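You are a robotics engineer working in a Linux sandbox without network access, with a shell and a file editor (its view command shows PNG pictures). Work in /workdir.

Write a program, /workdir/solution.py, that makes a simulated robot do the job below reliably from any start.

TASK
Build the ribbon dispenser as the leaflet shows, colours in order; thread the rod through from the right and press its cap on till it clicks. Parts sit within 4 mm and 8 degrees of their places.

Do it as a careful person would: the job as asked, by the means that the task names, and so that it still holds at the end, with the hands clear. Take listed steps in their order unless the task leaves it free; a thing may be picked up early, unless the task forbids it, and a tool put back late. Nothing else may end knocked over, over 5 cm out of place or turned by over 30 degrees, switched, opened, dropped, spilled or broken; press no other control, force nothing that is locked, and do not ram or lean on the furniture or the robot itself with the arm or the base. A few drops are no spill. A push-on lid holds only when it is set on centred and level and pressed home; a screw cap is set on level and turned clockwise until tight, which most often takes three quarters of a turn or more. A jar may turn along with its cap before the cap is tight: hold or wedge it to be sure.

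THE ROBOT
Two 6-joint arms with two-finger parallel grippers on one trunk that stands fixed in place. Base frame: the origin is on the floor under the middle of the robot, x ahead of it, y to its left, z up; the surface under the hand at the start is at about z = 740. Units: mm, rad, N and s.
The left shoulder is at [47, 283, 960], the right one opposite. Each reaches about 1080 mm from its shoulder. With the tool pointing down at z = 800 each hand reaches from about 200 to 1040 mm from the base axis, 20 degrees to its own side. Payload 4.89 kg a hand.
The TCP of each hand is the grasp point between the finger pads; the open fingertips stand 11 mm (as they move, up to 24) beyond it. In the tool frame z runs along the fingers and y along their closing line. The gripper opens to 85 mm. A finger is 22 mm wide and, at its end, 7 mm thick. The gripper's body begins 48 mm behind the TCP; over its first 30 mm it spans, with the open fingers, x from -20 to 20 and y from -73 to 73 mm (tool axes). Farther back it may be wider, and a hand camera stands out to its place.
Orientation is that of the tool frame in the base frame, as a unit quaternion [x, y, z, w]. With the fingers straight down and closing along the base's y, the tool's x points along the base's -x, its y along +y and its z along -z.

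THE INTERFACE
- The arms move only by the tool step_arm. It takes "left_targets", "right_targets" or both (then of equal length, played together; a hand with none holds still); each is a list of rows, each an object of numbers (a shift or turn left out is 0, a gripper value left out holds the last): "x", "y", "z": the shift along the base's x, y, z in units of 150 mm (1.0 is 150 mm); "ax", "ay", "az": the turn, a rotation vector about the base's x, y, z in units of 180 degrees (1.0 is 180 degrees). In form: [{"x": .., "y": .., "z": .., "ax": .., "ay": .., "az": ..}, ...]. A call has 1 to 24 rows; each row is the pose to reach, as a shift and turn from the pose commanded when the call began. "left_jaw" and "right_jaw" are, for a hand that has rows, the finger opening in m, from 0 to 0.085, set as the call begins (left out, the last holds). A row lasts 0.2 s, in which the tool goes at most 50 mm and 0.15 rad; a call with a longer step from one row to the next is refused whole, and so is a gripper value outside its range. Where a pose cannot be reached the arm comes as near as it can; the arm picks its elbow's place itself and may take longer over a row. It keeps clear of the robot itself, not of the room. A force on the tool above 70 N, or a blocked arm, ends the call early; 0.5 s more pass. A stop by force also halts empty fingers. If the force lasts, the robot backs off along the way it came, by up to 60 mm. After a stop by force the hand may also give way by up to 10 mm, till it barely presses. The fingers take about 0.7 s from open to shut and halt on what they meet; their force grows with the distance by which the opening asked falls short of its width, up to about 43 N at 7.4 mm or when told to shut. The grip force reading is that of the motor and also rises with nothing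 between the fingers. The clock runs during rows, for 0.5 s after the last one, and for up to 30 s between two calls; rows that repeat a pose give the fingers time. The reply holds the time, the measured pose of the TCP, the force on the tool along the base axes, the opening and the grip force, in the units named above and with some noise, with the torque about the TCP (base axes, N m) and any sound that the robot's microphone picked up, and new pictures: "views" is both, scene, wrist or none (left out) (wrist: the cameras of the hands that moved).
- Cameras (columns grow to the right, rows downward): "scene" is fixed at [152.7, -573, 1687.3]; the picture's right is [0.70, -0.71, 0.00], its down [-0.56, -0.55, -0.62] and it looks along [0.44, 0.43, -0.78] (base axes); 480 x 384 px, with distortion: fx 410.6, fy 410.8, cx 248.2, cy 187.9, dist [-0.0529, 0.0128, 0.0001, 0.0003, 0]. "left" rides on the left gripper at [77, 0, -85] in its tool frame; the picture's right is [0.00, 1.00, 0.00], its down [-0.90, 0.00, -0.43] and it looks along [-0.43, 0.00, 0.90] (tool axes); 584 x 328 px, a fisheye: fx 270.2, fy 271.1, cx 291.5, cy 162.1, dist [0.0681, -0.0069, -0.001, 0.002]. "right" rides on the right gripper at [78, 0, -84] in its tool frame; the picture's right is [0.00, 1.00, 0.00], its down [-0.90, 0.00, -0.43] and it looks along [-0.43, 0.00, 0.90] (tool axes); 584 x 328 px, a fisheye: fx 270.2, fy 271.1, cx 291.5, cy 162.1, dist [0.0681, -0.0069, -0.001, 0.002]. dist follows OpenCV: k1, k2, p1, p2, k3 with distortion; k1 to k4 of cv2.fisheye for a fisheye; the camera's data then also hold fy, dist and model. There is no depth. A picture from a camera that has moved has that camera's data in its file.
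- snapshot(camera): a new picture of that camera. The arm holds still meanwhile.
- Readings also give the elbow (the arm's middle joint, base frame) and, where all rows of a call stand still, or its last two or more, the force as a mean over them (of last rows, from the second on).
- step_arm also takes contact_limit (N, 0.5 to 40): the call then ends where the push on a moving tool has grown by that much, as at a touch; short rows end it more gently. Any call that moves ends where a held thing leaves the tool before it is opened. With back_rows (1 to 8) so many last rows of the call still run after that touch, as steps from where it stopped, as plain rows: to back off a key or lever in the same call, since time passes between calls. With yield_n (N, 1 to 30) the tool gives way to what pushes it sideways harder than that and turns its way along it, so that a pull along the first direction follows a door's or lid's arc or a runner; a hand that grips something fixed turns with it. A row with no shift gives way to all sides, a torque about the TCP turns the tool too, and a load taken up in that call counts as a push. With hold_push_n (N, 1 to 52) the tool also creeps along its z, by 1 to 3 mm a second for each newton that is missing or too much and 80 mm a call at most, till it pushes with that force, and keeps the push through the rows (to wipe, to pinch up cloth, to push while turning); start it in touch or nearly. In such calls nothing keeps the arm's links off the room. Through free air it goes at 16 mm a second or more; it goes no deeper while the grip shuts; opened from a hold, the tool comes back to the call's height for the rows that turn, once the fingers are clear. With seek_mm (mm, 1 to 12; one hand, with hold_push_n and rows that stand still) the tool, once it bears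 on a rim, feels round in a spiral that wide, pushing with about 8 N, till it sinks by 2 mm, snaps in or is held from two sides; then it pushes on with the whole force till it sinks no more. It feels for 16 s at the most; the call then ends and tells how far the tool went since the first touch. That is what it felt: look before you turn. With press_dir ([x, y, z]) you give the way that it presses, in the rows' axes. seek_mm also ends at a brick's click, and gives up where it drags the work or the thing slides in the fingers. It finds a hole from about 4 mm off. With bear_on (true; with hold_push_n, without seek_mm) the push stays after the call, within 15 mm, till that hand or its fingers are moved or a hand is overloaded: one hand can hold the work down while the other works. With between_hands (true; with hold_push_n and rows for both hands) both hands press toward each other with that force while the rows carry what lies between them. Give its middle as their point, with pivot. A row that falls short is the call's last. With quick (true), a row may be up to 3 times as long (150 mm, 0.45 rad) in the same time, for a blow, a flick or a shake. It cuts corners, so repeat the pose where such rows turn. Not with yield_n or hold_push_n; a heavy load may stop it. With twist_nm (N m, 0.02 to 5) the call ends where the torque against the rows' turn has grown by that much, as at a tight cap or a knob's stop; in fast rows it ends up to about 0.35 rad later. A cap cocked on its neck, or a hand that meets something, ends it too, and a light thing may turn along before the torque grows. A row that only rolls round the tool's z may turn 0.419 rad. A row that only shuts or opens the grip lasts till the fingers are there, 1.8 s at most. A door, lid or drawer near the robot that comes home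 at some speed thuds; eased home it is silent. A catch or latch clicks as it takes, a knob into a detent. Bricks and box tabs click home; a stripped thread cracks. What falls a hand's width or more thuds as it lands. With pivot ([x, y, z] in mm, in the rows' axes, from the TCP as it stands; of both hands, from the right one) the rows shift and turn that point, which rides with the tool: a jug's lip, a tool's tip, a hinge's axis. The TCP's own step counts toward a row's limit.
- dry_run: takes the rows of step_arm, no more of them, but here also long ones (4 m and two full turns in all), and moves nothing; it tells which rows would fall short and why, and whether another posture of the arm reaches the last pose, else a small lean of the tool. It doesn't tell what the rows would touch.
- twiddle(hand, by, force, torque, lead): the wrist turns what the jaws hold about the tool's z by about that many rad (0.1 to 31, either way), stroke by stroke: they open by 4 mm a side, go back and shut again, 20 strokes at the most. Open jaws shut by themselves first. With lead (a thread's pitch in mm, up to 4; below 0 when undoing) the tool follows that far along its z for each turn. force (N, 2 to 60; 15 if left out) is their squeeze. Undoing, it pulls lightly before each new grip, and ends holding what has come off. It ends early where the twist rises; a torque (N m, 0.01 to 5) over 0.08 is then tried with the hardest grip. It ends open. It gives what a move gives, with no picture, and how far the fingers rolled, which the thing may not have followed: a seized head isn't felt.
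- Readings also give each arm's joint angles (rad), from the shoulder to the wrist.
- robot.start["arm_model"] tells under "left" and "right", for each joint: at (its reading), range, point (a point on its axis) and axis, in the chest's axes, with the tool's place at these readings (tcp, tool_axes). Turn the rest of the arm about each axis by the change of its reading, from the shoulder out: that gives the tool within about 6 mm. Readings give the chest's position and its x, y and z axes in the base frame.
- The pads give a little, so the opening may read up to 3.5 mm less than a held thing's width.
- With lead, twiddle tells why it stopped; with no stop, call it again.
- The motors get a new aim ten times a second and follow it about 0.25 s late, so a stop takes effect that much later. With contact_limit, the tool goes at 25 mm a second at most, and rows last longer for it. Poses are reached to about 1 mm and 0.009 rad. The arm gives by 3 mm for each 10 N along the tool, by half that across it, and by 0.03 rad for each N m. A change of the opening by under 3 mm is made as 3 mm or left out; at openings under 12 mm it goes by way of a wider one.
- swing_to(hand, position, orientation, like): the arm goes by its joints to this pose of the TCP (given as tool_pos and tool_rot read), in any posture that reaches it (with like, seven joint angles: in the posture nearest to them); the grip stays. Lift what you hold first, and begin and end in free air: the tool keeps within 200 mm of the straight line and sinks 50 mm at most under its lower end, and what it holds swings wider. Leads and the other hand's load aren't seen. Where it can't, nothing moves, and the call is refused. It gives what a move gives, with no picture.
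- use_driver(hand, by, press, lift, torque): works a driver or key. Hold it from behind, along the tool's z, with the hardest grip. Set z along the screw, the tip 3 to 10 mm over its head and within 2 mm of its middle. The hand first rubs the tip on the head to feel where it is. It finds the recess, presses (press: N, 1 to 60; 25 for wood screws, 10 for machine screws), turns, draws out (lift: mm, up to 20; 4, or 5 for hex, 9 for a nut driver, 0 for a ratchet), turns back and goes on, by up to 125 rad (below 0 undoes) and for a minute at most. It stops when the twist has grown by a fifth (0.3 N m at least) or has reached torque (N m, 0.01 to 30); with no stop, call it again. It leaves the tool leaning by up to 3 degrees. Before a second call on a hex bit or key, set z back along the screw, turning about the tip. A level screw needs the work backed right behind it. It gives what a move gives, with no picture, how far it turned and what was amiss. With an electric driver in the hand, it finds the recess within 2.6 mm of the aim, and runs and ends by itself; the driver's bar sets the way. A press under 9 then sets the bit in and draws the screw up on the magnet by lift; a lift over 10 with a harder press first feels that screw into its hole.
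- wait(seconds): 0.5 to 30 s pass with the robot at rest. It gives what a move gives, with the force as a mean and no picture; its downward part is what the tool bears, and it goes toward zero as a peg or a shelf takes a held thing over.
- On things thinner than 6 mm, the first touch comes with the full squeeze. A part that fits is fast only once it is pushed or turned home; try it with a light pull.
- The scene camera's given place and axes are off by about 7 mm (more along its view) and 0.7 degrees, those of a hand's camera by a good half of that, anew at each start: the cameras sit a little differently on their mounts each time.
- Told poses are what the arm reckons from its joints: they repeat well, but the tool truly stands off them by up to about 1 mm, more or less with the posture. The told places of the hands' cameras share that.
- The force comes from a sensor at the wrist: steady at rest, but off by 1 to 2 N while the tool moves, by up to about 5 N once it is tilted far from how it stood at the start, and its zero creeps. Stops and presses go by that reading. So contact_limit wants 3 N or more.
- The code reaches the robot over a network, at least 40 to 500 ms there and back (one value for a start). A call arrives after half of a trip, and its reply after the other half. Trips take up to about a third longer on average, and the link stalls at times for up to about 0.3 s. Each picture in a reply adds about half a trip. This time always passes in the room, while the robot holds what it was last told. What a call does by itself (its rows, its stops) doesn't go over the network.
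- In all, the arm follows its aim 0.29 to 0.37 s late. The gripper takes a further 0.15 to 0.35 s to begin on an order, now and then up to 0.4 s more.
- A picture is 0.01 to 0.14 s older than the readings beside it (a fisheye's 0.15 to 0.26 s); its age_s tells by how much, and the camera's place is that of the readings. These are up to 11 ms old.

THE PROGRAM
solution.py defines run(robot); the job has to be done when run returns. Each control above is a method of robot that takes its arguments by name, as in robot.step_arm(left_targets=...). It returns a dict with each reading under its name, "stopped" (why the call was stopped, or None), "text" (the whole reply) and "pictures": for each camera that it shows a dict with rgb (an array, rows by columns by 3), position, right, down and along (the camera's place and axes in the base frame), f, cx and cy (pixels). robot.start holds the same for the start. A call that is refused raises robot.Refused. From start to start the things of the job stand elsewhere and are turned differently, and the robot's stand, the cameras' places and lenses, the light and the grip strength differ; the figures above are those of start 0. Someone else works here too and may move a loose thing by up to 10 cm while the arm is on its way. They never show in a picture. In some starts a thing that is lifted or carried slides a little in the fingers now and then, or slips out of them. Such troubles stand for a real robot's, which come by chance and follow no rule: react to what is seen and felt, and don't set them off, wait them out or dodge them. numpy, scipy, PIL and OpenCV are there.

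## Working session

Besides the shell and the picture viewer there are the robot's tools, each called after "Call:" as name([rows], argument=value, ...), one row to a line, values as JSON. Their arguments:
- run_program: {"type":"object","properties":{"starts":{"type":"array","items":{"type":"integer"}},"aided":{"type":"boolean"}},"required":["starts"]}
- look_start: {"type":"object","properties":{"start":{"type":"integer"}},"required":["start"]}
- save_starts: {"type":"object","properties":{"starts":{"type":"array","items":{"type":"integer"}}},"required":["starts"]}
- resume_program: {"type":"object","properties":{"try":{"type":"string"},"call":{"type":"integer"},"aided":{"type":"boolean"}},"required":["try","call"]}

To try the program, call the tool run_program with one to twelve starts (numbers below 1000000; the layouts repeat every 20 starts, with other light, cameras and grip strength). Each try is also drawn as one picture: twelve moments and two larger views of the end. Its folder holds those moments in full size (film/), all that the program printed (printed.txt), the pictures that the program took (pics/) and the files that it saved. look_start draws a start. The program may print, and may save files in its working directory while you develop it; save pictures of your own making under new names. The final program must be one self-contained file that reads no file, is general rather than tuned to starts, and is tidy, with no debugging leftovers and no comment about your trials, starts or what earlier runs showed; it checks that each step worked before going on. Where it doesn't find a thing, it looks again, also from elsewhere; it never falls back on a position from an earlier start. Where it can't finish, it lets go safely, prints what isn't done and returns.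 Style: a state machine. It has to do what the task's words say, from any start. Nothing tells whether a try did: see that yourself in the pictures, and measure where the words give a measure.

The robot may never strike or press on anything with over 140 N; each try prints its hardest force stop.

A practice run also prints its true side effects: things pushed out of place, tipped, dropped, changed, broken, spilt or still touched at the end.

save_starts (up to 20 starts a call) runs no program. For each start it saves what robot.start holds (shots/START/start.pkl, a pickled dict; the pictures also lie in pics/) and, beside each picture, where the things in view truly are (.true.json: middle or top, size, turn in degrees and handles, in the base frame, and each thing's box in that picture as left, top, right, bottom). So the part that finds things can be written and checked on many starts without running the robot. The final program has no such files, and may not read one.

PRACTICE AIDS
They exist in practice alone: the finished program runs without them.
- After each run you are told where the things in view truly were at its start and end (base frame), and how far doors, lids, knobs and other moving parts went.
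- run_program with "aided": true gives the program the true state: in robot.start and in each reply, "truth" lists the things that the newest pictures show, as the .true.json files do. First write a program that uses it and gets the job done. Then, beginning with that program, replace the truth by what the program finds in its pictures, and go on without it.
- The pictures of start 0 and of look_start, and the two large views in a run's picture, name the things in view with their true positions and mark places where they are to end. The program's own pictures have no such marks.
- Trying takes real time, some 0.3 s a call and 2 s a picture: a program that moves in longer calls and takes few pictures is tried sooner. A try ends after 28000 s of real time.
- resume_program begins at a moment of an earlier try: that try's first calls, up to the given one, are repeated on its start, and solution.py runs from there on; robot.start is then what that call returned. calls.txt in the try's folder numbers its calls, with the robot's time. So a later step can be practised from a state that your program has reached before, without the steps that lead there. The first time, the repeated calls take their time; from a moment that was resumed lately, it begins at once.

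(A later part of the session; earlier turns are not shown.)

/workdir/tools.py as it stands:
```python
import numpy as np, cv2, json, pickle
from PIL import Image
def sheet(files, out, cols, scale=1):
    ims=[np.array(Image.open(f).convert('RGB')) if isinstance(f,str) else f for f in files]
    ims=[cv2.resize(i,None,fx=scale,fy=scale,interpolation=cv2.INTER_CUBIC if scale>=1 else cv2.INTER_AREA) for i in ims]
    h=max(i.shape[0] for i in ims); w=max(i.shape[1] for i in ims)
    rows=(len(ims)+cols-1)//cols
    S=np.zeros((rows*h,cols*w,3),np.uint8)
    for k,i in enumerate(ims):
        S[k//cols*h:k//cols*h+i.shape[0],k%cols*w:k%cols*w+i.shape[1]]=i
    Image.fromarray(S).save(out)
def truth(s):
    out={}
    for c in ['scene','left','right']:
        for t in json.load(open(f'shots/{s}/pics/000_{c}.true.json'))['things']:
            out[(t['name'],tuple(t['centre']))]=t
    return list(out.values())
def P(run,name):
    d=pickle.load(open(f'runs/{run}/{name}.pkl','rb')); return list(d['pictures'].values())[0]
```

View /workdir/v/a.png

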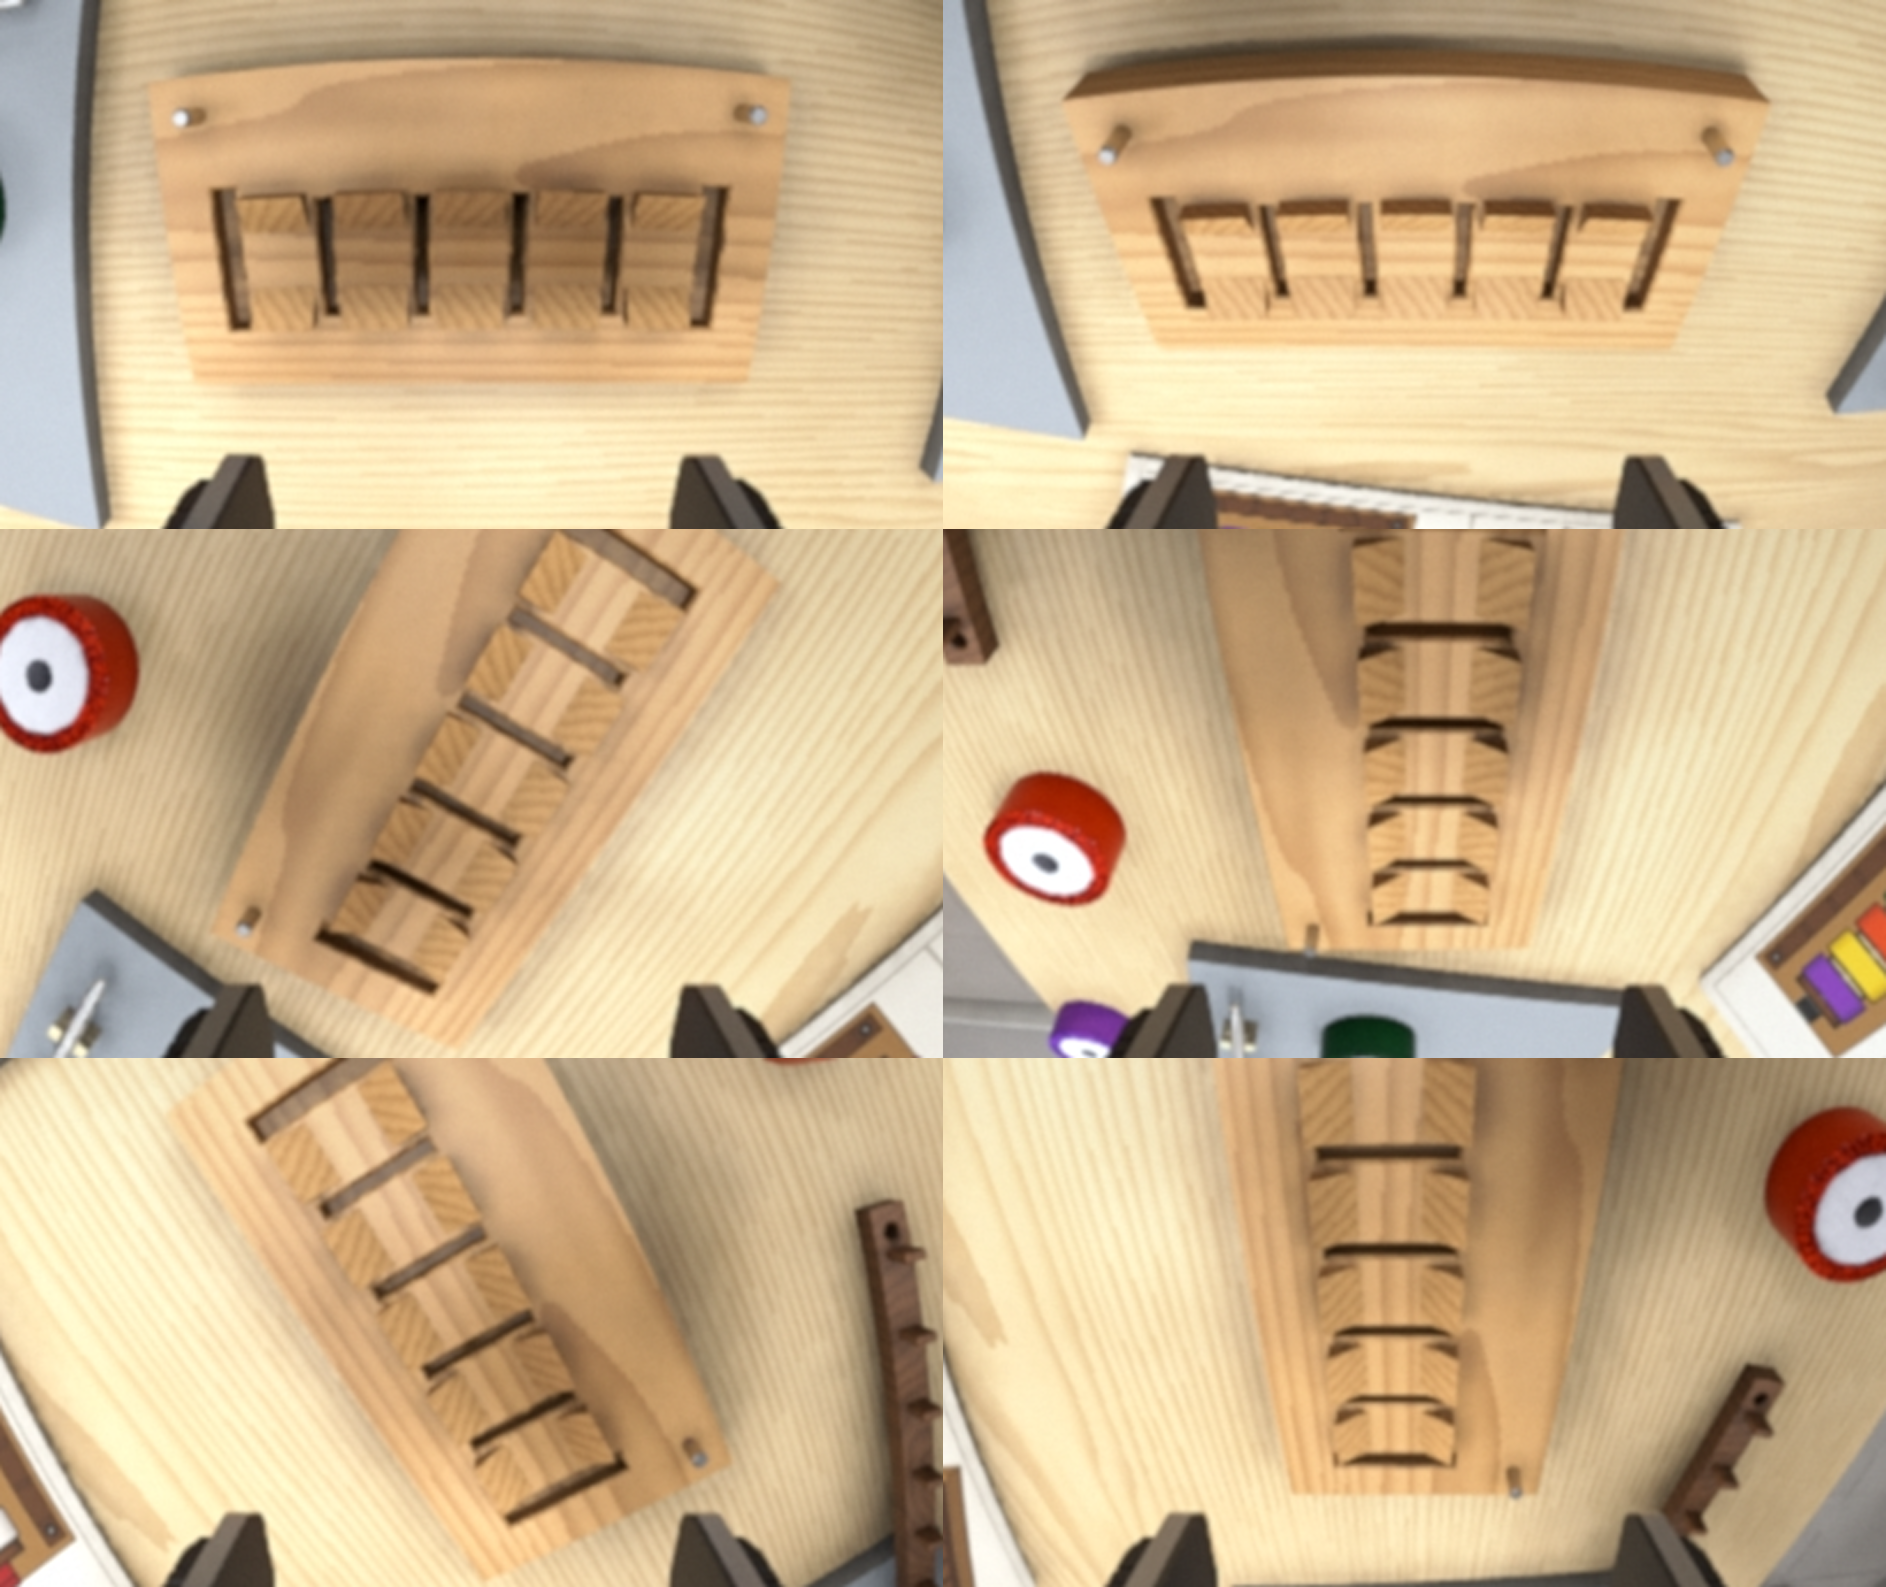

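View /workdir/v/b.png

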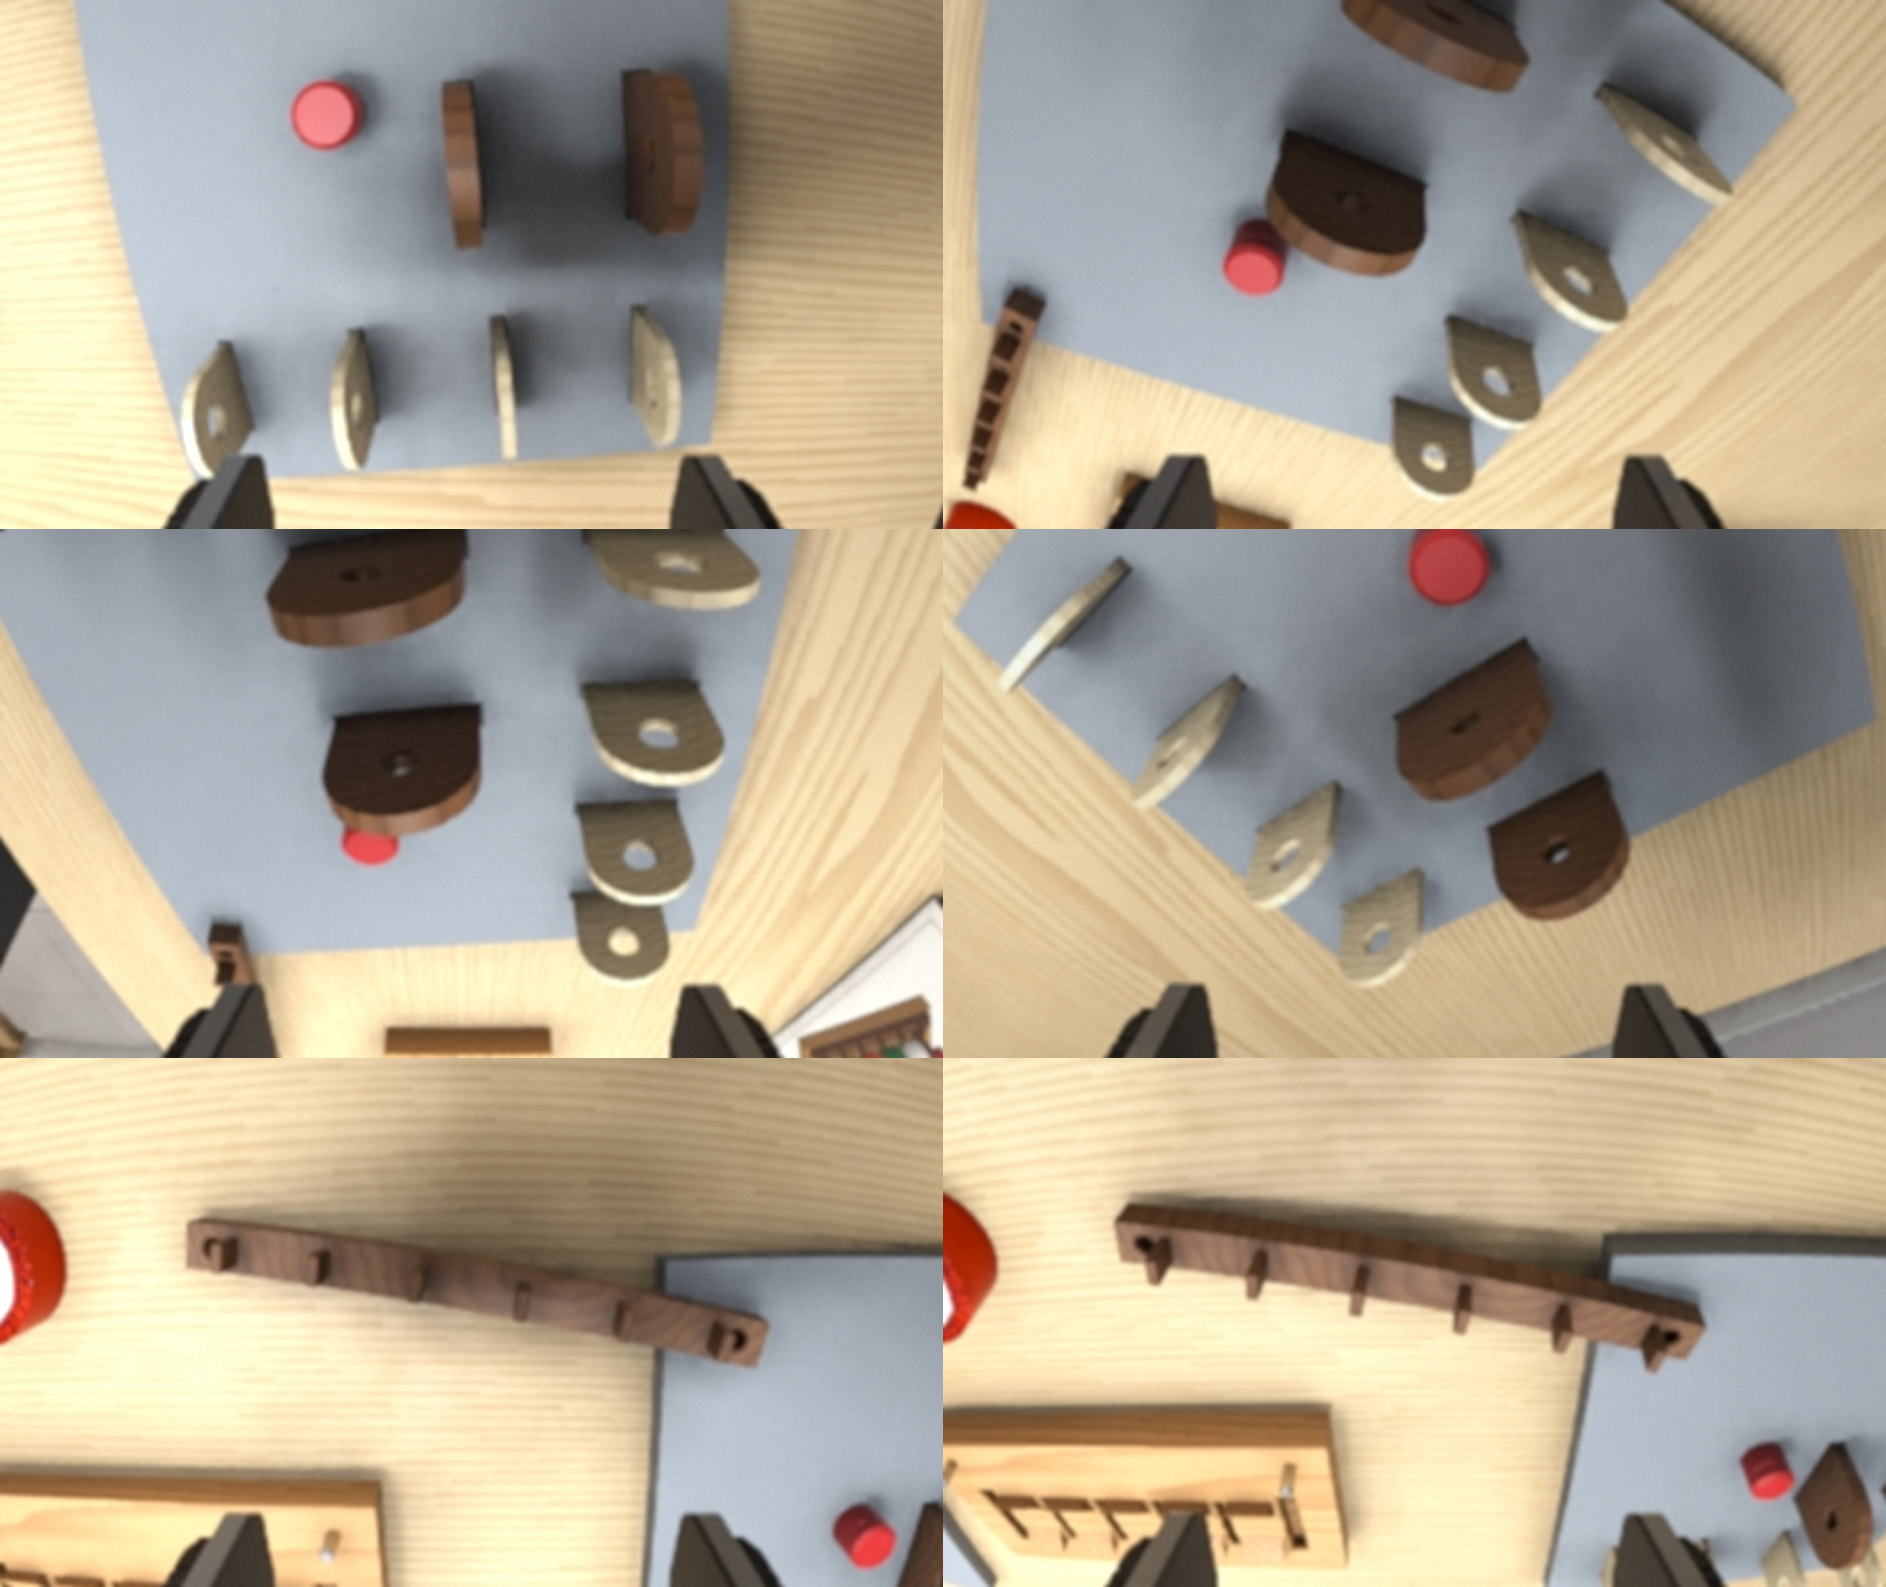

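View /workdir/v/c.png

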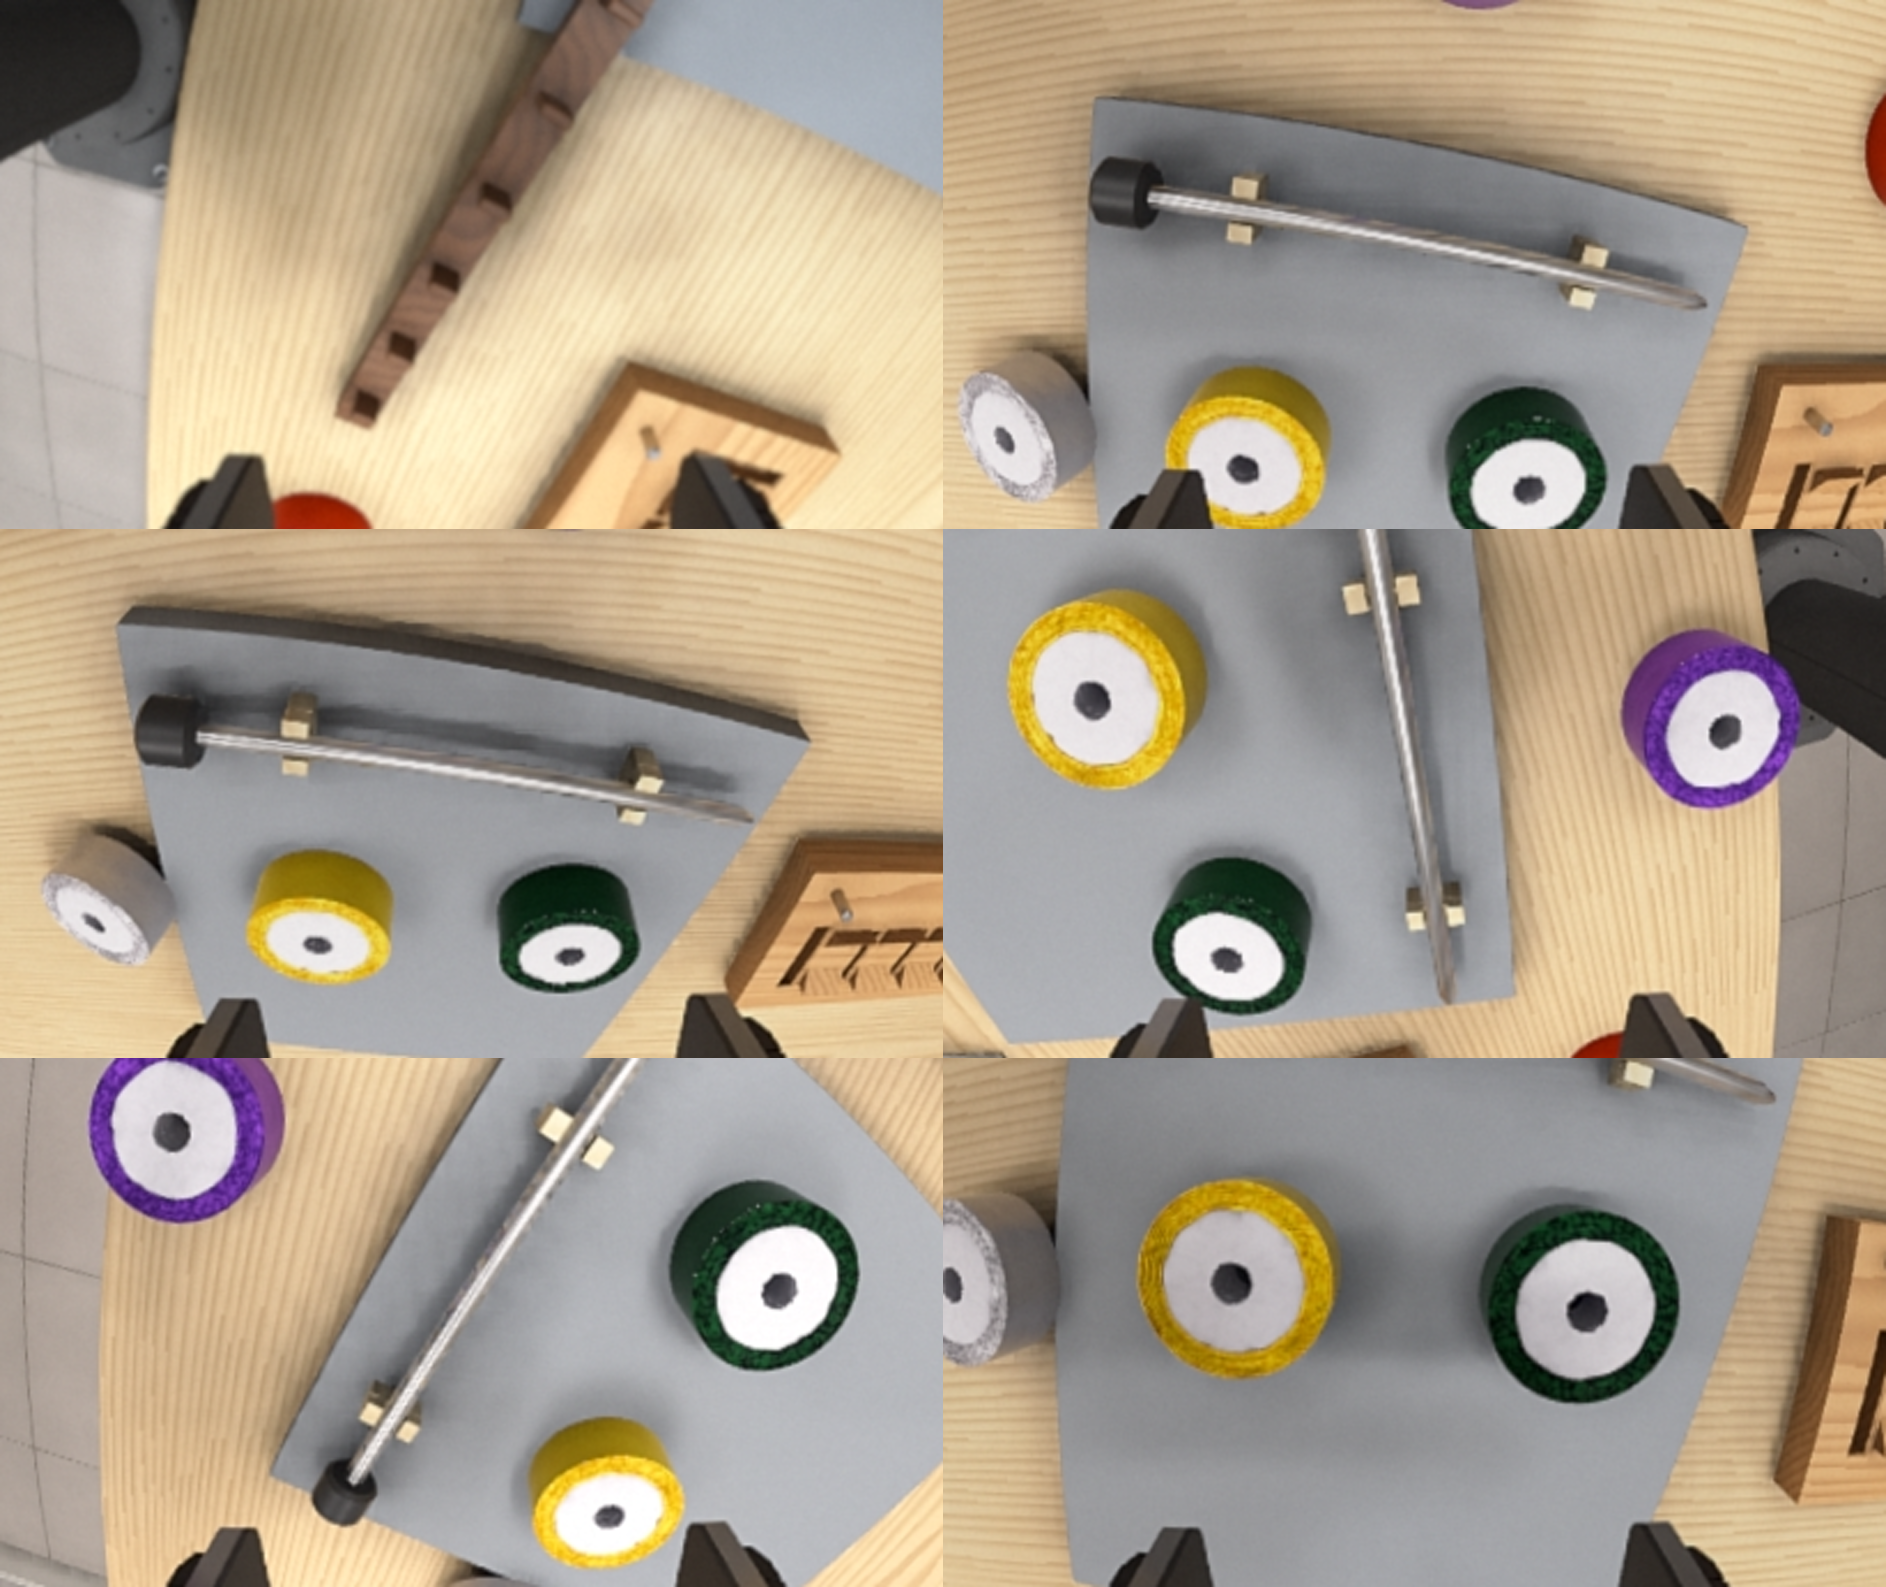

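```bash
cd /workdir; cat > cam0.py <<'E'
import numpy as np, cv2, pickle
from scipy.spatial.transform import Rotation as Rot
from scipy.optimize import least_squares
from tools import *
class View:
    def __init__(s,p,delta=None):
        s.rgb=p['rgb']; s.C0=np.array(p['position'],float); R=np.c_[p['right'],p['down'],p['along']]
        u,_,vt=np.linalg.svd(R); s.R0=u@vt; s.f=np.array([p['f'],p['fy']]); s.c=np.array([p['cx'],p['cy']]); s.k=np.array(p['dist'])
        s.set(np.zeros(6) if delta is None else delta)
    def set(s,d):
        s.C=s.C0+s.R0@d[:3]; s.R=s.R0@Rot.from_rotvec(d[3:6]).as_matrix()
    def proj(s,X):
        q=(np.asarray(X,float)-s.C)@s.R; r=np.hypot(q[...,0],q[...,1])+1e-12; t=np.arctan2(r,q[...,2]); t2=t*t; k=s.k
        td=t*(1+t2*(k[0]+t2*(k[1]+t2*(k[2]+t2*k[3]))))
        return q[...,:2]*(td/r)[...,None]*s.f+s.c
    def ray(s,uv):
        m=(np.asarray(uv,float)-s.c)/s.f; td=np.linalg.norm(m,axis=-1)+1e-12; t=td.copy(); k=s.k
        for _ in range(8):
            t2=t*t; t=td/(1+t2*(k[0]+t2*(k[1]+t2*(k[2]+t2*k[3]))))
        return np.concatenate([m*(np.sin(t)/td)[...,None],np.cos(t)[...,None]],-1)@s.R.T
    def hit(s,uv,z):
        r=s.ray(uv); return s.C+r*((z-s.C[2])/r[...,2])[...,None]
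    def ortho(s,o,ex,ey,nx,ny):
        X=np.array(o,float)+np.arange(nx)[None,:,None]*np.array(ex,float)+np.arange(ny)[:,None,None]*np.array(ey,float)
        uv=s.proj(X).astype(np.float32); return cv2.remap(s.rgb,uv[...,0],uv[...,1],cv2.INTER_CUBIC)
def sift_ba(views,z=750,verbose=True):
    sift=cv2.SIFT_create(contrastThreshold=0.012,edgeThreshold=8); F=[]
    for v in views:
        c=v.hit([291,110],z); res=.8; n=600; o=c-[n*res/2,n*res/2,0]
        im=cv2.cvtColor(v.ortho(o,[res,0,0],[0,res,0],n,n),cv2.COLOR_RGB2GRAY)
        kp,de=sift.detectAndCompute(im,None)
        X=o+np.array([[k.pt[0]*res,k.pt[1]*res,0] for k in kp])-[.25*res,.25*res,0]; uv=v.proj(X)
        ok=(uv[:,0]>25)&(uv[:,0]<560)&(uv[:,1]>5)&(uv[:,1]<190)&(np.array([k.size for k in kp])<12)
        F.append((X[ok],uv[ok],de[ok]))
    M=[]
    for i in range(len(F)):
        for j in range(i):
            D=np.linalg.norm(F[i][2][:,None]-F[j][2][None],axis=2); G=np.linalg.norm(F[i][0][:,None]-F[j][0][None],axis=2)
            D[G>25]=1e4; b=D.argmin(1); Ds=np.sort(D,1); ok=(Ds[:,0]<220)&(Ds[:,0]<.75*Ds[:,1])
            if ok.sum(): M.append((i,j,F[i][1][ok],F[j][1][b[ok]]))
    def res(d):
        for v in views: v.set(d)
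        out=[]
        for i,j,a,b in M:
            ra,rb=views[i].ray(a),views[j].ray(b); n=np.cross(ra,rb); n/=np.linalg.norm(n,axis=1)[:,None]
            out.append(n@(views[j].C-views[i].C))
        return np.concatenate(out)
    d=np.zeros(6)
    for fs in (3,1,.3):
        d=least_squares(res,d,loss='cauchy',f_scale=fs,x_scale=[1,1,1,.005,.005,.005]).x
    r=res(d)
    if verbose: print(len(r),'median',np.median(abs(r)),'delta',d[:3].round(2),np.degrees(d[3:]).round(3))
    return d
E
python3 -c "
from cam0 import *
r='003_start8'
for names in (['b0','b1','b2','b3','b4','b5','b6'],['c0','c1','c2','c3','a0','d0','d1','d2'],['b0','b1','b2','b3','b4','b5','b6','c0','c1','c2','c3','a0','d0','d1','d2'],['e0','e1','e2','e3','e4']):
    d=sift_ba([View(P(r,n)) for n in names]); np.save('v/d_'+names[-1]+'.npy',d)
"
```

```text
1240 median 0.16225590443753823 delta [ 6.0000e-02 -4.1280e+01  1.9359e+02] [  0.962   9.94  -23.485]
404 median 3.1920979119681343 delta [-0.26 -8.91 45.98] [-0.136 -0.284 -0.237]
1986 median 1.1145559823509084 delta [-1.31  3.3  -5.52] [-0.173 -0.132 -0.154]
684 median 1.5066129970565052 delta [-1.2   1.97 -3.81] [ 0.003 -0.142  0.668]
```

```bash
cd /workdir; cat > t1.py <<'E'
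from cam0 import *
r='003_start8'
V={n:View(P(r,n)) for n in ['b0','b1','b2','b3','b4','b5','b6']}
def grid(im,res,x0,y0,step=10):
    im=im.copy(); h,w=im.shape[:2]
    for x in np.arange(np.ceil(x0/step)*step,x0+w*res,step):
        u=int(round((x-x0)/res)); cv2.line(im,(u,0),(u,8),(0,0,255),1); cv2.putText(im,str(int(x)),(u-8,20),0,.33,(0,0,255))
    for y in np.arange(np.ceil(y0/step)*step,y0+h*res,step):
        v=int(round((y-y0)/res)); cv2.line(im,(0,v),(8,v),(0,0,255),1); cv2.putText(im,str(int(y)),(10,v+4),0,.33,(0,0,255))
    return im
if __name__=='__main__':
  res=.25
  ims=[grid(V[n].ortho([622-62,7+112,760],[0,-res,0],[res,0,0],int(224/res),int(124/res)),res,-112,-62) for n in ['b0','b4']]
  sheet(ims,'v/a.png',2)
E
python3 t1.py
```

```text
(no output)
```

View /workdir/v/a.png

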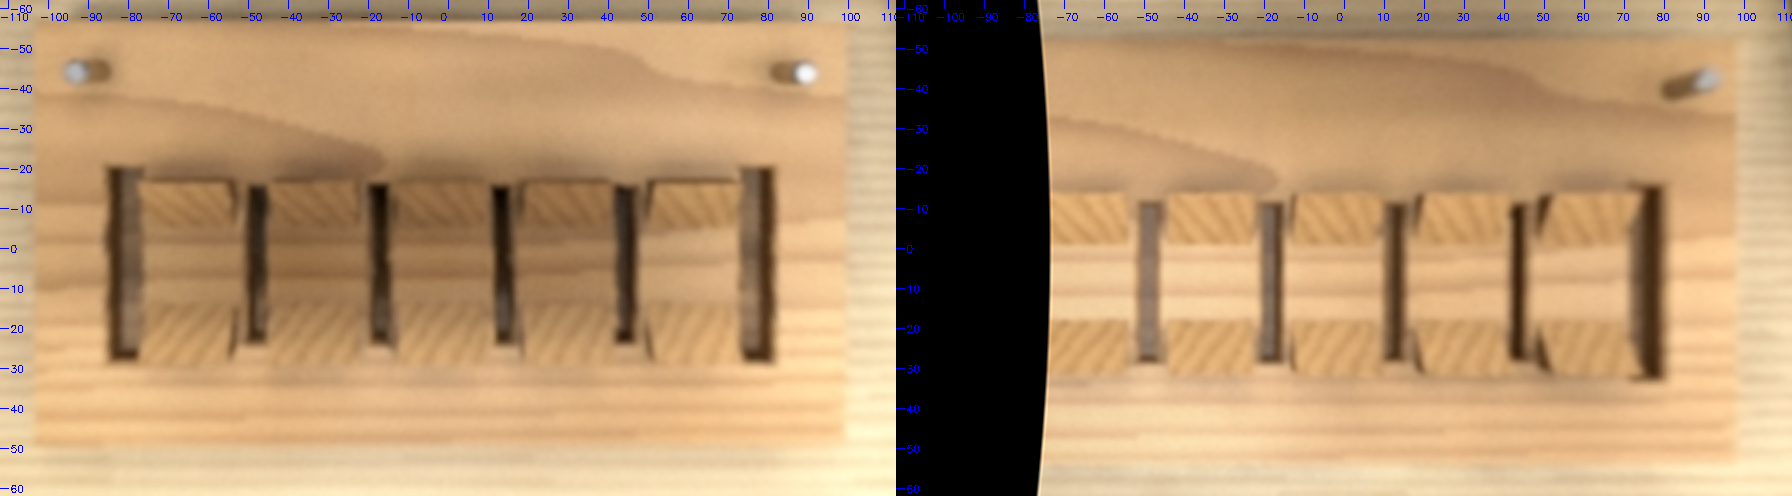

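```bash
cd /workdir; cat > t2.py <<'E'
from cam0 import *
from scipy.ndimage import gaussian_filter1d
def Rz(d): return Rot.from_rotvec([0,0,d]).as_matrix()
def seg(a,b,n):
    a,b=np.array(a,float),np.array(b,float); s=(np.arange(n)+1)/(n+1)
    return np.c_[a+s[:,None]*(b-a),np.tile((b-a)/np.linalg.norm(b-a),(n,1))]
def rect(cx,cy,z,lx,ly,nx,ny):
    x0,x1,y0,y1=cx-lx/2,cx+lx/2,cy-ly/2,cy+ly/2
    return np.r_[seg([x0,y0,z],[x1,y0,z],nx),seg([x1,y0,z],[x1,y1,z],ny),seg([x1,y1,z],[x0,y1,z],nx),seg([x0,y1,z],[x0,y0,z],ny)]
def place(S,x,y,yaw):
    R=Rz(yaw); return np.c_[S[:,:3]@R.T+[x,y,0],S[:,3:]@R.T]
def measure(v,S,W,thr=4):
    uv=v.proj(S[:,:3]); t=v.proj(S[:,:3]+.3*S[:,3:])-uv; t/=np.linalg.norm(t,axis=1)[:,None]; n=np.c_[t[:,1],-t[:,0]]
    ok=(uv[:,0]>20)&(uv[:,0]<564)&(uv[:,1]>5)&(uv[:,1]<192)
    k=np.arange(-2*W-4,2*W+5)*.5; im=v.rgb.astype(np.float32); pr=0
    for o in (-1,0,1):
        m=(uv[:,None]+k[None,:,None]*n[:,None]+o*t[:,None]).astype(np.float32); pr=pr+cv2.remap(im,m[...,0],m[...,1],cv2.INTER_CUBIC)/3
    g=np.linalg.norm(gaussian_filter1d(pr,1.2,axis=1,order=1),axis=2)*2
    pk=np.zeros_like(g); pk[:,1:-1]=(g[:,1:-1]>g[:,:-2])&(g[:,1:-1]>=g[:,2:]); pk[:,abs(k)>W]=0
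    sc=pk*np.minimum(g,40)*np.exp(-.5*(k/(W*.6))**2); i=sc.argmax(1).clip(1,len(k)-2); a=np.arange(len(i))
    off=k[i]+.5*.5*(g[a,i-1]-g[a,i+1])/(g[a,i-1]-2*g[a,i]+g[a,i+1]-1e-9)
    ok&=(sc.max(1)>0)&(g[a,i]>thr)
    return ok,uv+off[:,None]*n,n
def solve(views,fn,p,free,Ws=(8,5,3,2,2),d=None,cal=True):
    d=np.zeros(6) if d is None else d.copy(); p=dict(p)
    for W in Ws:
        for v in views: v.set(d)
        S=fn(p); M=[measure(v,S,W) for v in views]
        def res(x):
            q=dict(p); q.update(zip(free,x[6:])); S=fn(q); out=[]
            for v,(ok,m,n) in zip(views,M):
                v.set(x[:6] if cal else d); out.append(((v.proj(S[ok,:3])-m[ok])*n[ok]).sum(1))
            return np.concatenate(out+[x[:6]/[50,50,50,.1,.1,.1]])
        x=least_squares(res,np.r_[d,[p[k] for k in free]],loss='cauchy',f_scale=W/8,x_scale='jac').x
        if cal: d=x[:6]
        p.update(zip(free,x[6:])); r=res(x)
    print(len(r),'med',np.median(abs(r)).round(3),d[:3].round(2),np.degrees(d[3:]).round(3),{k:round(float(p[k]),3) for k in free})
    return d,p
def draw(v,S,sc=3):
    im=cv2.resize(v.rgb,None,fx=sc,fy=sc,interpolation=cv2.INTER_CUBIC)
    for u in v.proj(S[:,:3]): cv2.circle(im,tuple(int(a) for a in np.round((u+.5)*sc-.5)),1,(0,255,255),-1)
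    return im
def base(p):
    S=[rect(0,0,p['top'],p['L'],p['W'],60,30)]
    for i in range(4): S.append(rect((i-1.5)*p['pitch'],p['cy'],p['top'],p['dw'],p['dl'],1,8))
    for s in (-1,1): S.append(seg([s*p['eo'],p['cy']-22,p['top']],[s*p['eo'],p['cy']+22,p['top']],12))
    for s in (-1,1):
        for t in (-1,1): S.append(seg([s*p['eo'],p['cy']+t*p['el']/2,p['top']],[s*(p['eo']-7),p['cy']+t*p['el']/2,p['top']],2))
    return place(np.concatenate(S),p['x'],p['y'],p['yaw'])
def board(p): return place(rect(0,0,p['bz'],p['bL'],p['bW'],60,60),p['bx'],p['by'],p['byaw'])
if __name__=='__main__':
    r='003_start8'
    V={n:View(P(r,n)) for n in ['a0','b0','b1','b2','b3','b4','b5','b6','c0','c1','c2','c3','d0','d1']}
    p=dict(top=757,L=210,W=110,pitch=33,cy=8,dw=5,dl=41,eo=87,el=51,x=622,y=7,yaw=-np.pi/2)
    vs=[V[n] for n in V if n[0]=='b']
    d,p=solve(vs,lambda p:base(p)[:180],p,['x','y','yaw','top'])
    d,p=solve(vs,base,p,['x','y','yaw','top','pitch','cy','dw','dl','eo','el'],d=d,Ws=(3,2,2))
    d,p=solve(vs,base,p,['x','y','yaw','top','pitch','cy','dw','dl','eo','el','L','W'],d=d,Ws=(2,2))
    np.save('v/dl.npy',d)
    sheet([draw(V[n],base(p),2)[:460,180:1000] for n in ['b1','b2']],'v/a.png',2)
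E
python3 t2.py
```

```text
924 med 0.318 [-2.53  3.43 -6.54] [-0.199  0.302 -0.543] {'x': 620.817, 'y': 7.235, 'yaw': -1.556, 'top': 760.376}
1553 med 0.331 [-1.3   3.22 -6.66] [-0.286  0.007 -0.706] {'x': 620.852, 'y': 6.907, 'yaw': -1.557, 'top': 760.425, 'pitch': 31.895, 'cy': 8.086, 'dw': 4.802, 'dl': 41.278, 'eo': 86.123, 'el': 50.634}
1553 med 0.276 [ -1.1    7.02 -22.06] [-0.207 -0.106 -0.601] {'x': 620.656, 'y': 6.912, 'yaw': -1.561, 'top': 760.565, 'pitch': 34.322, 'cy': 8.925, 'dw': 5.175, 'dl': 44.498, 'eo': 92.698, 'el': 54.738, 'L': 226.593, 'W': 117.911}
```

View /workdir/v/a.png

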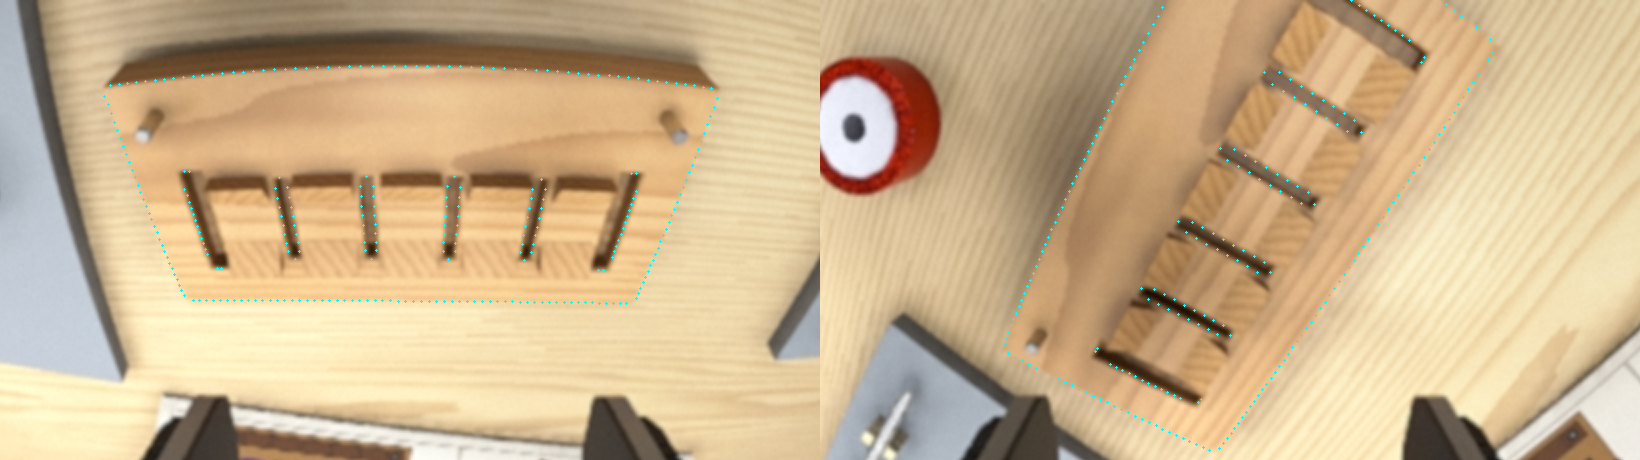

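```bash
cd /workdir; cat > t3.py <<'E'
from t2 import *
r='003_start8'
V={n:View(P(r,n)) for n in ['a0','b0','b1','b2','b3','b4','b5','b6','c0','c1','c2','c3','d0','d1']}
p=dict(top=760,L=210,W=110,pitch=32,cy=8,dw=5,dl=41,eo=86.3,el=51,x=620.85,y=7,yaw=-1.557)
d0=np.r_[-1.3,3.2,-6.6,np.radians([-.28,0,-.7])]
for n in V:
    if n[0] in 'ab':
        print(n,end=' '); d,_=solve([V[n]],lambda p:base(p)[:180],p,[],d=d0,Ws=(4,2,2))
        ok,m,nn=measure(V[n],base(p),2); e=((m-V[n].proj(base(p)[:,:3]))*nn).sum(1); e[~ok]=np.nan
        if n in('b0','b1'): print(np.round(e[:180:3],1))
        print(P(r,n)['age_s'],P(r,n)['f'],P(r,n)['fy'],P(r,n)['cx'],P(r,n)['cy'],P(r,n)['dist'],P(r,n)['position'])
E
python3 t3.py
```

```text
a0 178 med 0.138 [ 9.92 -9.82 -1.54] [-1.699 -1.517 -1.368] {}
0.171 270.2 271.1 291.5 162.1 [ 0.0681 -0.0069 -0.001   0.002 ] [ 522.8   99.4 1133.7]
b0 184 med 0.17 [-5.12  2.84 -5.7 ] [-0.259  0.794 -0.363] {}
[-1.4  0.2  0.2  0.1  0.1 -0.  -0.2  0.  -0.3 -0.2  0.   0.  -0.1 -0.1
 -0.3 -0.2  0.   0.3  0.2  0.4  0.  -0.2  0.1 -0.8 -0.1 -0.1 -0.3 -0.3
 -0.3  0.2  0.4  0.1 -0.4 -0.3 -0.  -0.1  2.1 -0.8  1.9  1.4  0.5  0.5
  0.3  0.3  0.1  0.1 -0.1 -0.2 -0.3 -1.   0.1  0.1 -0.2 -0.5  0.5  0.1
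  0.2 -0.3  0.1 -0.1]
0.196 270.2 271.1 291.5 162.1 [ 0.0681 -0.0069 -0.001   0.002 ] [575.4   7.5 953.3]
b1 186 med 0.12 [-0.88  1.24 -6.49] [-0.761 -0.036 -0.826] {}
[ 0.1 -0.1  0.1  0.1  0.1  0.2  0.   0.  -0.2 -0.2 -0.1  0.  -0.1 -0.
 -0.  -0.   0.   0.1  0.2  0.2  0.6  0.1 -0.   0.  -0.  -0.  -0.5 -0.2
 -0.4 -0.6  0.4  0.3  0.4  0.3  0.3  0.  -0.2 -0.2 -0.1 -0.  -0.3 -0.1
 -0.1  0.1  0.   0.1  0.1  0.3  0.2 -0.1 -0.4  0.3 -0.  -0.5  0.1  0.2
 -0.2 -0.   0.3  0.1]
0.193 270.2 271.1 291.5 162.1 [ 0.0681 -0.0069 -0.001   0.002 ] [497.8   6.7 915.7]
b2 114 med 0.191 [-12.11  -5.97  -7.8 ] [-2.819  2.591  0.473] {}
0.18 270.2 271.1 291.5 162.1 [ 0.0681 -0.0069 -0.001   0.002 ] [598.7  47.2 953.1]
b3 144 med 0.187 [ -4.95  -8.15 -14.99] [-2.229  0.937 -0.132] {}
0.188 270.2 271.1 291.5 162.1 [ 0.0681 -0.0069 -0.001   0.002 ] [621.5 131.1 915.9]
b4 94 med 0.216 [-1.61  2.45 -7.57] [-0.015  0.086 -0.385] {}
0.185 270.2 271.1 291.5 162.1 [ 0.0681 -0.0069 -0.001   0.002 ] [621.9  53.2 953.9]
b5 109 med 0.196 [ 3.29 -6.18 -7.65] [-2.602 -1.209 -1.285] {}
0.179 270.2 271.1 291.5 162.1 [ 0.0681 -0.0069 -0.001   0.002 ] [598.6 -33.4 953.7]
b6 140 med 0.134 [-2.29  1.97 -7.35] [-0.366  0.218 -0.466] {}
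0.164 270.2 271.1 291.5 162.1 [ 0.0681 -0.0069 -0.001   0.002 ] [ 621.4 -103.   926.1]
```

```bash
cd /workdir; cat > t3.py <<'E'
from t2 import *
r='003_start8'
V={n:View(P(r,n)) for n in ['a0','b0','b1','b2','b3','b4','b5','b6','c0','c1','c2','c3','d0','d1','e0','e1','e2','e3','e4']}
p=dict(bz=754,bL=230,bW=260,bx=613,by=-260,byaw=np.radians(-102))
vs=[V[n] for n in V if n[0]=='e']
d,p=solve(vs,board,p,['bx','by','byaw'],Ws=(8,5,3,2,2))
for v in vs:
    ok,m,nn=measure(v,board(p),2); e=((m-v.proj(board(p)[:,:3]))*nn).sum(1); print(np.round(e[ok][::4],1))
np.save('v/dr.npy',d)
ims=[draw(V[n],board(p),2)[:460,180:1000] for n in ['e1','e3']]
p=dict(bz=754,bL=230,bW=260,bx=585,by=337,byaw=np.radians(-85))
vs=[V[n] for n in V if n[0] in 'cda']
d0=np.r_[-1.3,3.2,-6.6,np.radians([-.28,0,-.7])]
d,p=solve(vs,board,p,['bx','by','byaw'],Ws=(14,12,8,5,3,2,2),d=d0)
for v in vs:
    ok,m,nn=measure(v,board(p),2); e=((m-v.proj(board(p)[:,:3]))*nn).sum(1); print(np.round(e[ok][::4],1))
ims+=[draw(V[n],board(p),2)[:460,180:1000] for n in ['c1','a0']]
sheet(ims,'v/a.png',2)
E
python3 t3.py
```

```text
545 med 0.141 [-1.38  2.97 -3.92] [ 0.256 -0.017  0.436] {'bx': 613.049, 'by': -259.696, 'byaw': -1.77}
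[ 0.6 -0.  -0.   0.1  0.1 -0.1  0.1 -0.  -0.   0.1 -0.3 -0.1  0.1 -0.
 -0.   0.1  0.2  1.9  0.  -0.2  0.4  0.2  1.9 -0.6 -0.2 -0.5 -0.5 -0.5]
[-0.2 -0.4 -0.2 -0.1 -0.3 -0.2 -0.1 -0.   0.1  0.1 -0.   0.1 -0.2 -0.2
 -0.1 -0.3 -0.4  0.8 -0.3  0.1 -0.1 -0.5  1.   1.1 -0.4 -0.   0.4  0.2
  0.   0.2  0.2  0.1  0.   0.2 -0.1]
[ 0.7  0.   0.   0.2  0.1  0.   0.  -0.1  0.2 -0.  -0.   0.   0.   0.
  0.2 -0.3  0.2 -0.1  0.2 -0.2  0.   0.2 -0.1  0.1 -0.1  0. ]
[-0.   0.   0.  -0.1 -0.   0.   0.2 -0.1  0.4  0.1  0.1  0.7  0.3  0.4
 -0.1  0.3  0.1 -0.1 -0.1 -0.5 -0.   0.   0.1 -0.1  0.1  0.1  0.3  0.5
  0.3  0.6]
[-0.4 -0.2 -0.  -0.3  0.8  0.6 -0.1 -0.2 -0.1 -0.4 -0.5 -0.4 -0.4 -0.6
  0.6  0.1 -0.6 -0.5]
948 med 0.163 [-1.51  4.27 -7.27] [-0.247 -0.046 -0.229] {'bx': 595.357, 'by': 337.312, 'byaw': -1.478}
[ 0.2  0.1  0.1  0.1  0.1  0.1 -0.1 -0.1 -0.   0.1  0.1  0.   0.2 -0.
  0.2 -0.1 -0.1 -0.1 -0.1 -0.1 -0.1  0.1  0.   0.  -0.   0.   0.2 -0.
  0.1  0.6  0.2  0.1 -0.1  0.1  0.5  0.3 -0.1  0.3  0.3  0.  -0.2 -0.3
  0.3  0.6  0.2  2.  -0.9  0.1 -0.  -0.2  0.1  0.1  0.1  0.1 -0.1  0.2
  0.2]
[ 0.2 -0.   0.2 -0.1 -0.   0.1 -0.1  0.   0.  -0.1 -0.4  0.   0.   0.4
 -0.1  0.5  0.2 -0.1  0.1  0.3  0.4]
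[-0.3 -0.  -0.2 -0.3 -0.2 -0.  -0.1 -0.4 -0.4 -0.1 -1.7 -0.6 -0.4 -0.4
 -0.4 -0.3 -0.3 -0.4 -0.2 -0.2 -0.2  0.1  0.5  0.1 -0.2 -0.1  0.4 -1.9
  0.1 -0.4  0.3 -0.1  0.1 -0.   0.1  0.   0.1  0.1]
[ 0.2  0.3  0.4  0.1  0.1  0.4  0.   0.3  0.4  0.1  0.1  0.3  0.2  0.3
  0.3  0.1  1.8  0.2  0.   0.2  0.4  0.2  0.3  0.3  0.3  0.4  0.5  1.5
 -0.   0.1  0.2  0.1 -0.3  0.1  0.  -0.2 -0.6  0.   0.1  0.1 -0.2  0.2]
[-0.2  0.1 -0.1 -0.4 -0.   0.5  0.6  0.7 -0.1  0.6  0.2  0.  -0.1 -0.3
  0.2 -0.1 -0.5 -1.7 -0.  -0.  -0.1  1.9  1.1 -0.   0.1 -0.2  0.1 -0.1
  0.1 -0.4 -0.2 -0.1]
[ 0.1 -0.   0.1  0.  -0.  -0.  -0.   0.   0.2  0.1  0.1  0.4  0.1  0.4
 -0.9  0.4  0.2  0.1  0.1 -0.5 -0.5 -0.3]
[-0.8 -0.8 -0.8 -0.7 -0.8 -0.8 -0.8 -0.8 -0.9 -0.7 -0.8 -0.7 -0.8  0.1
 -0.2 -0.1 -0.  -0.1 -0.1  0.  -0.3 -0.1 -0.2 -0.1 -0.2 -0.2]
```

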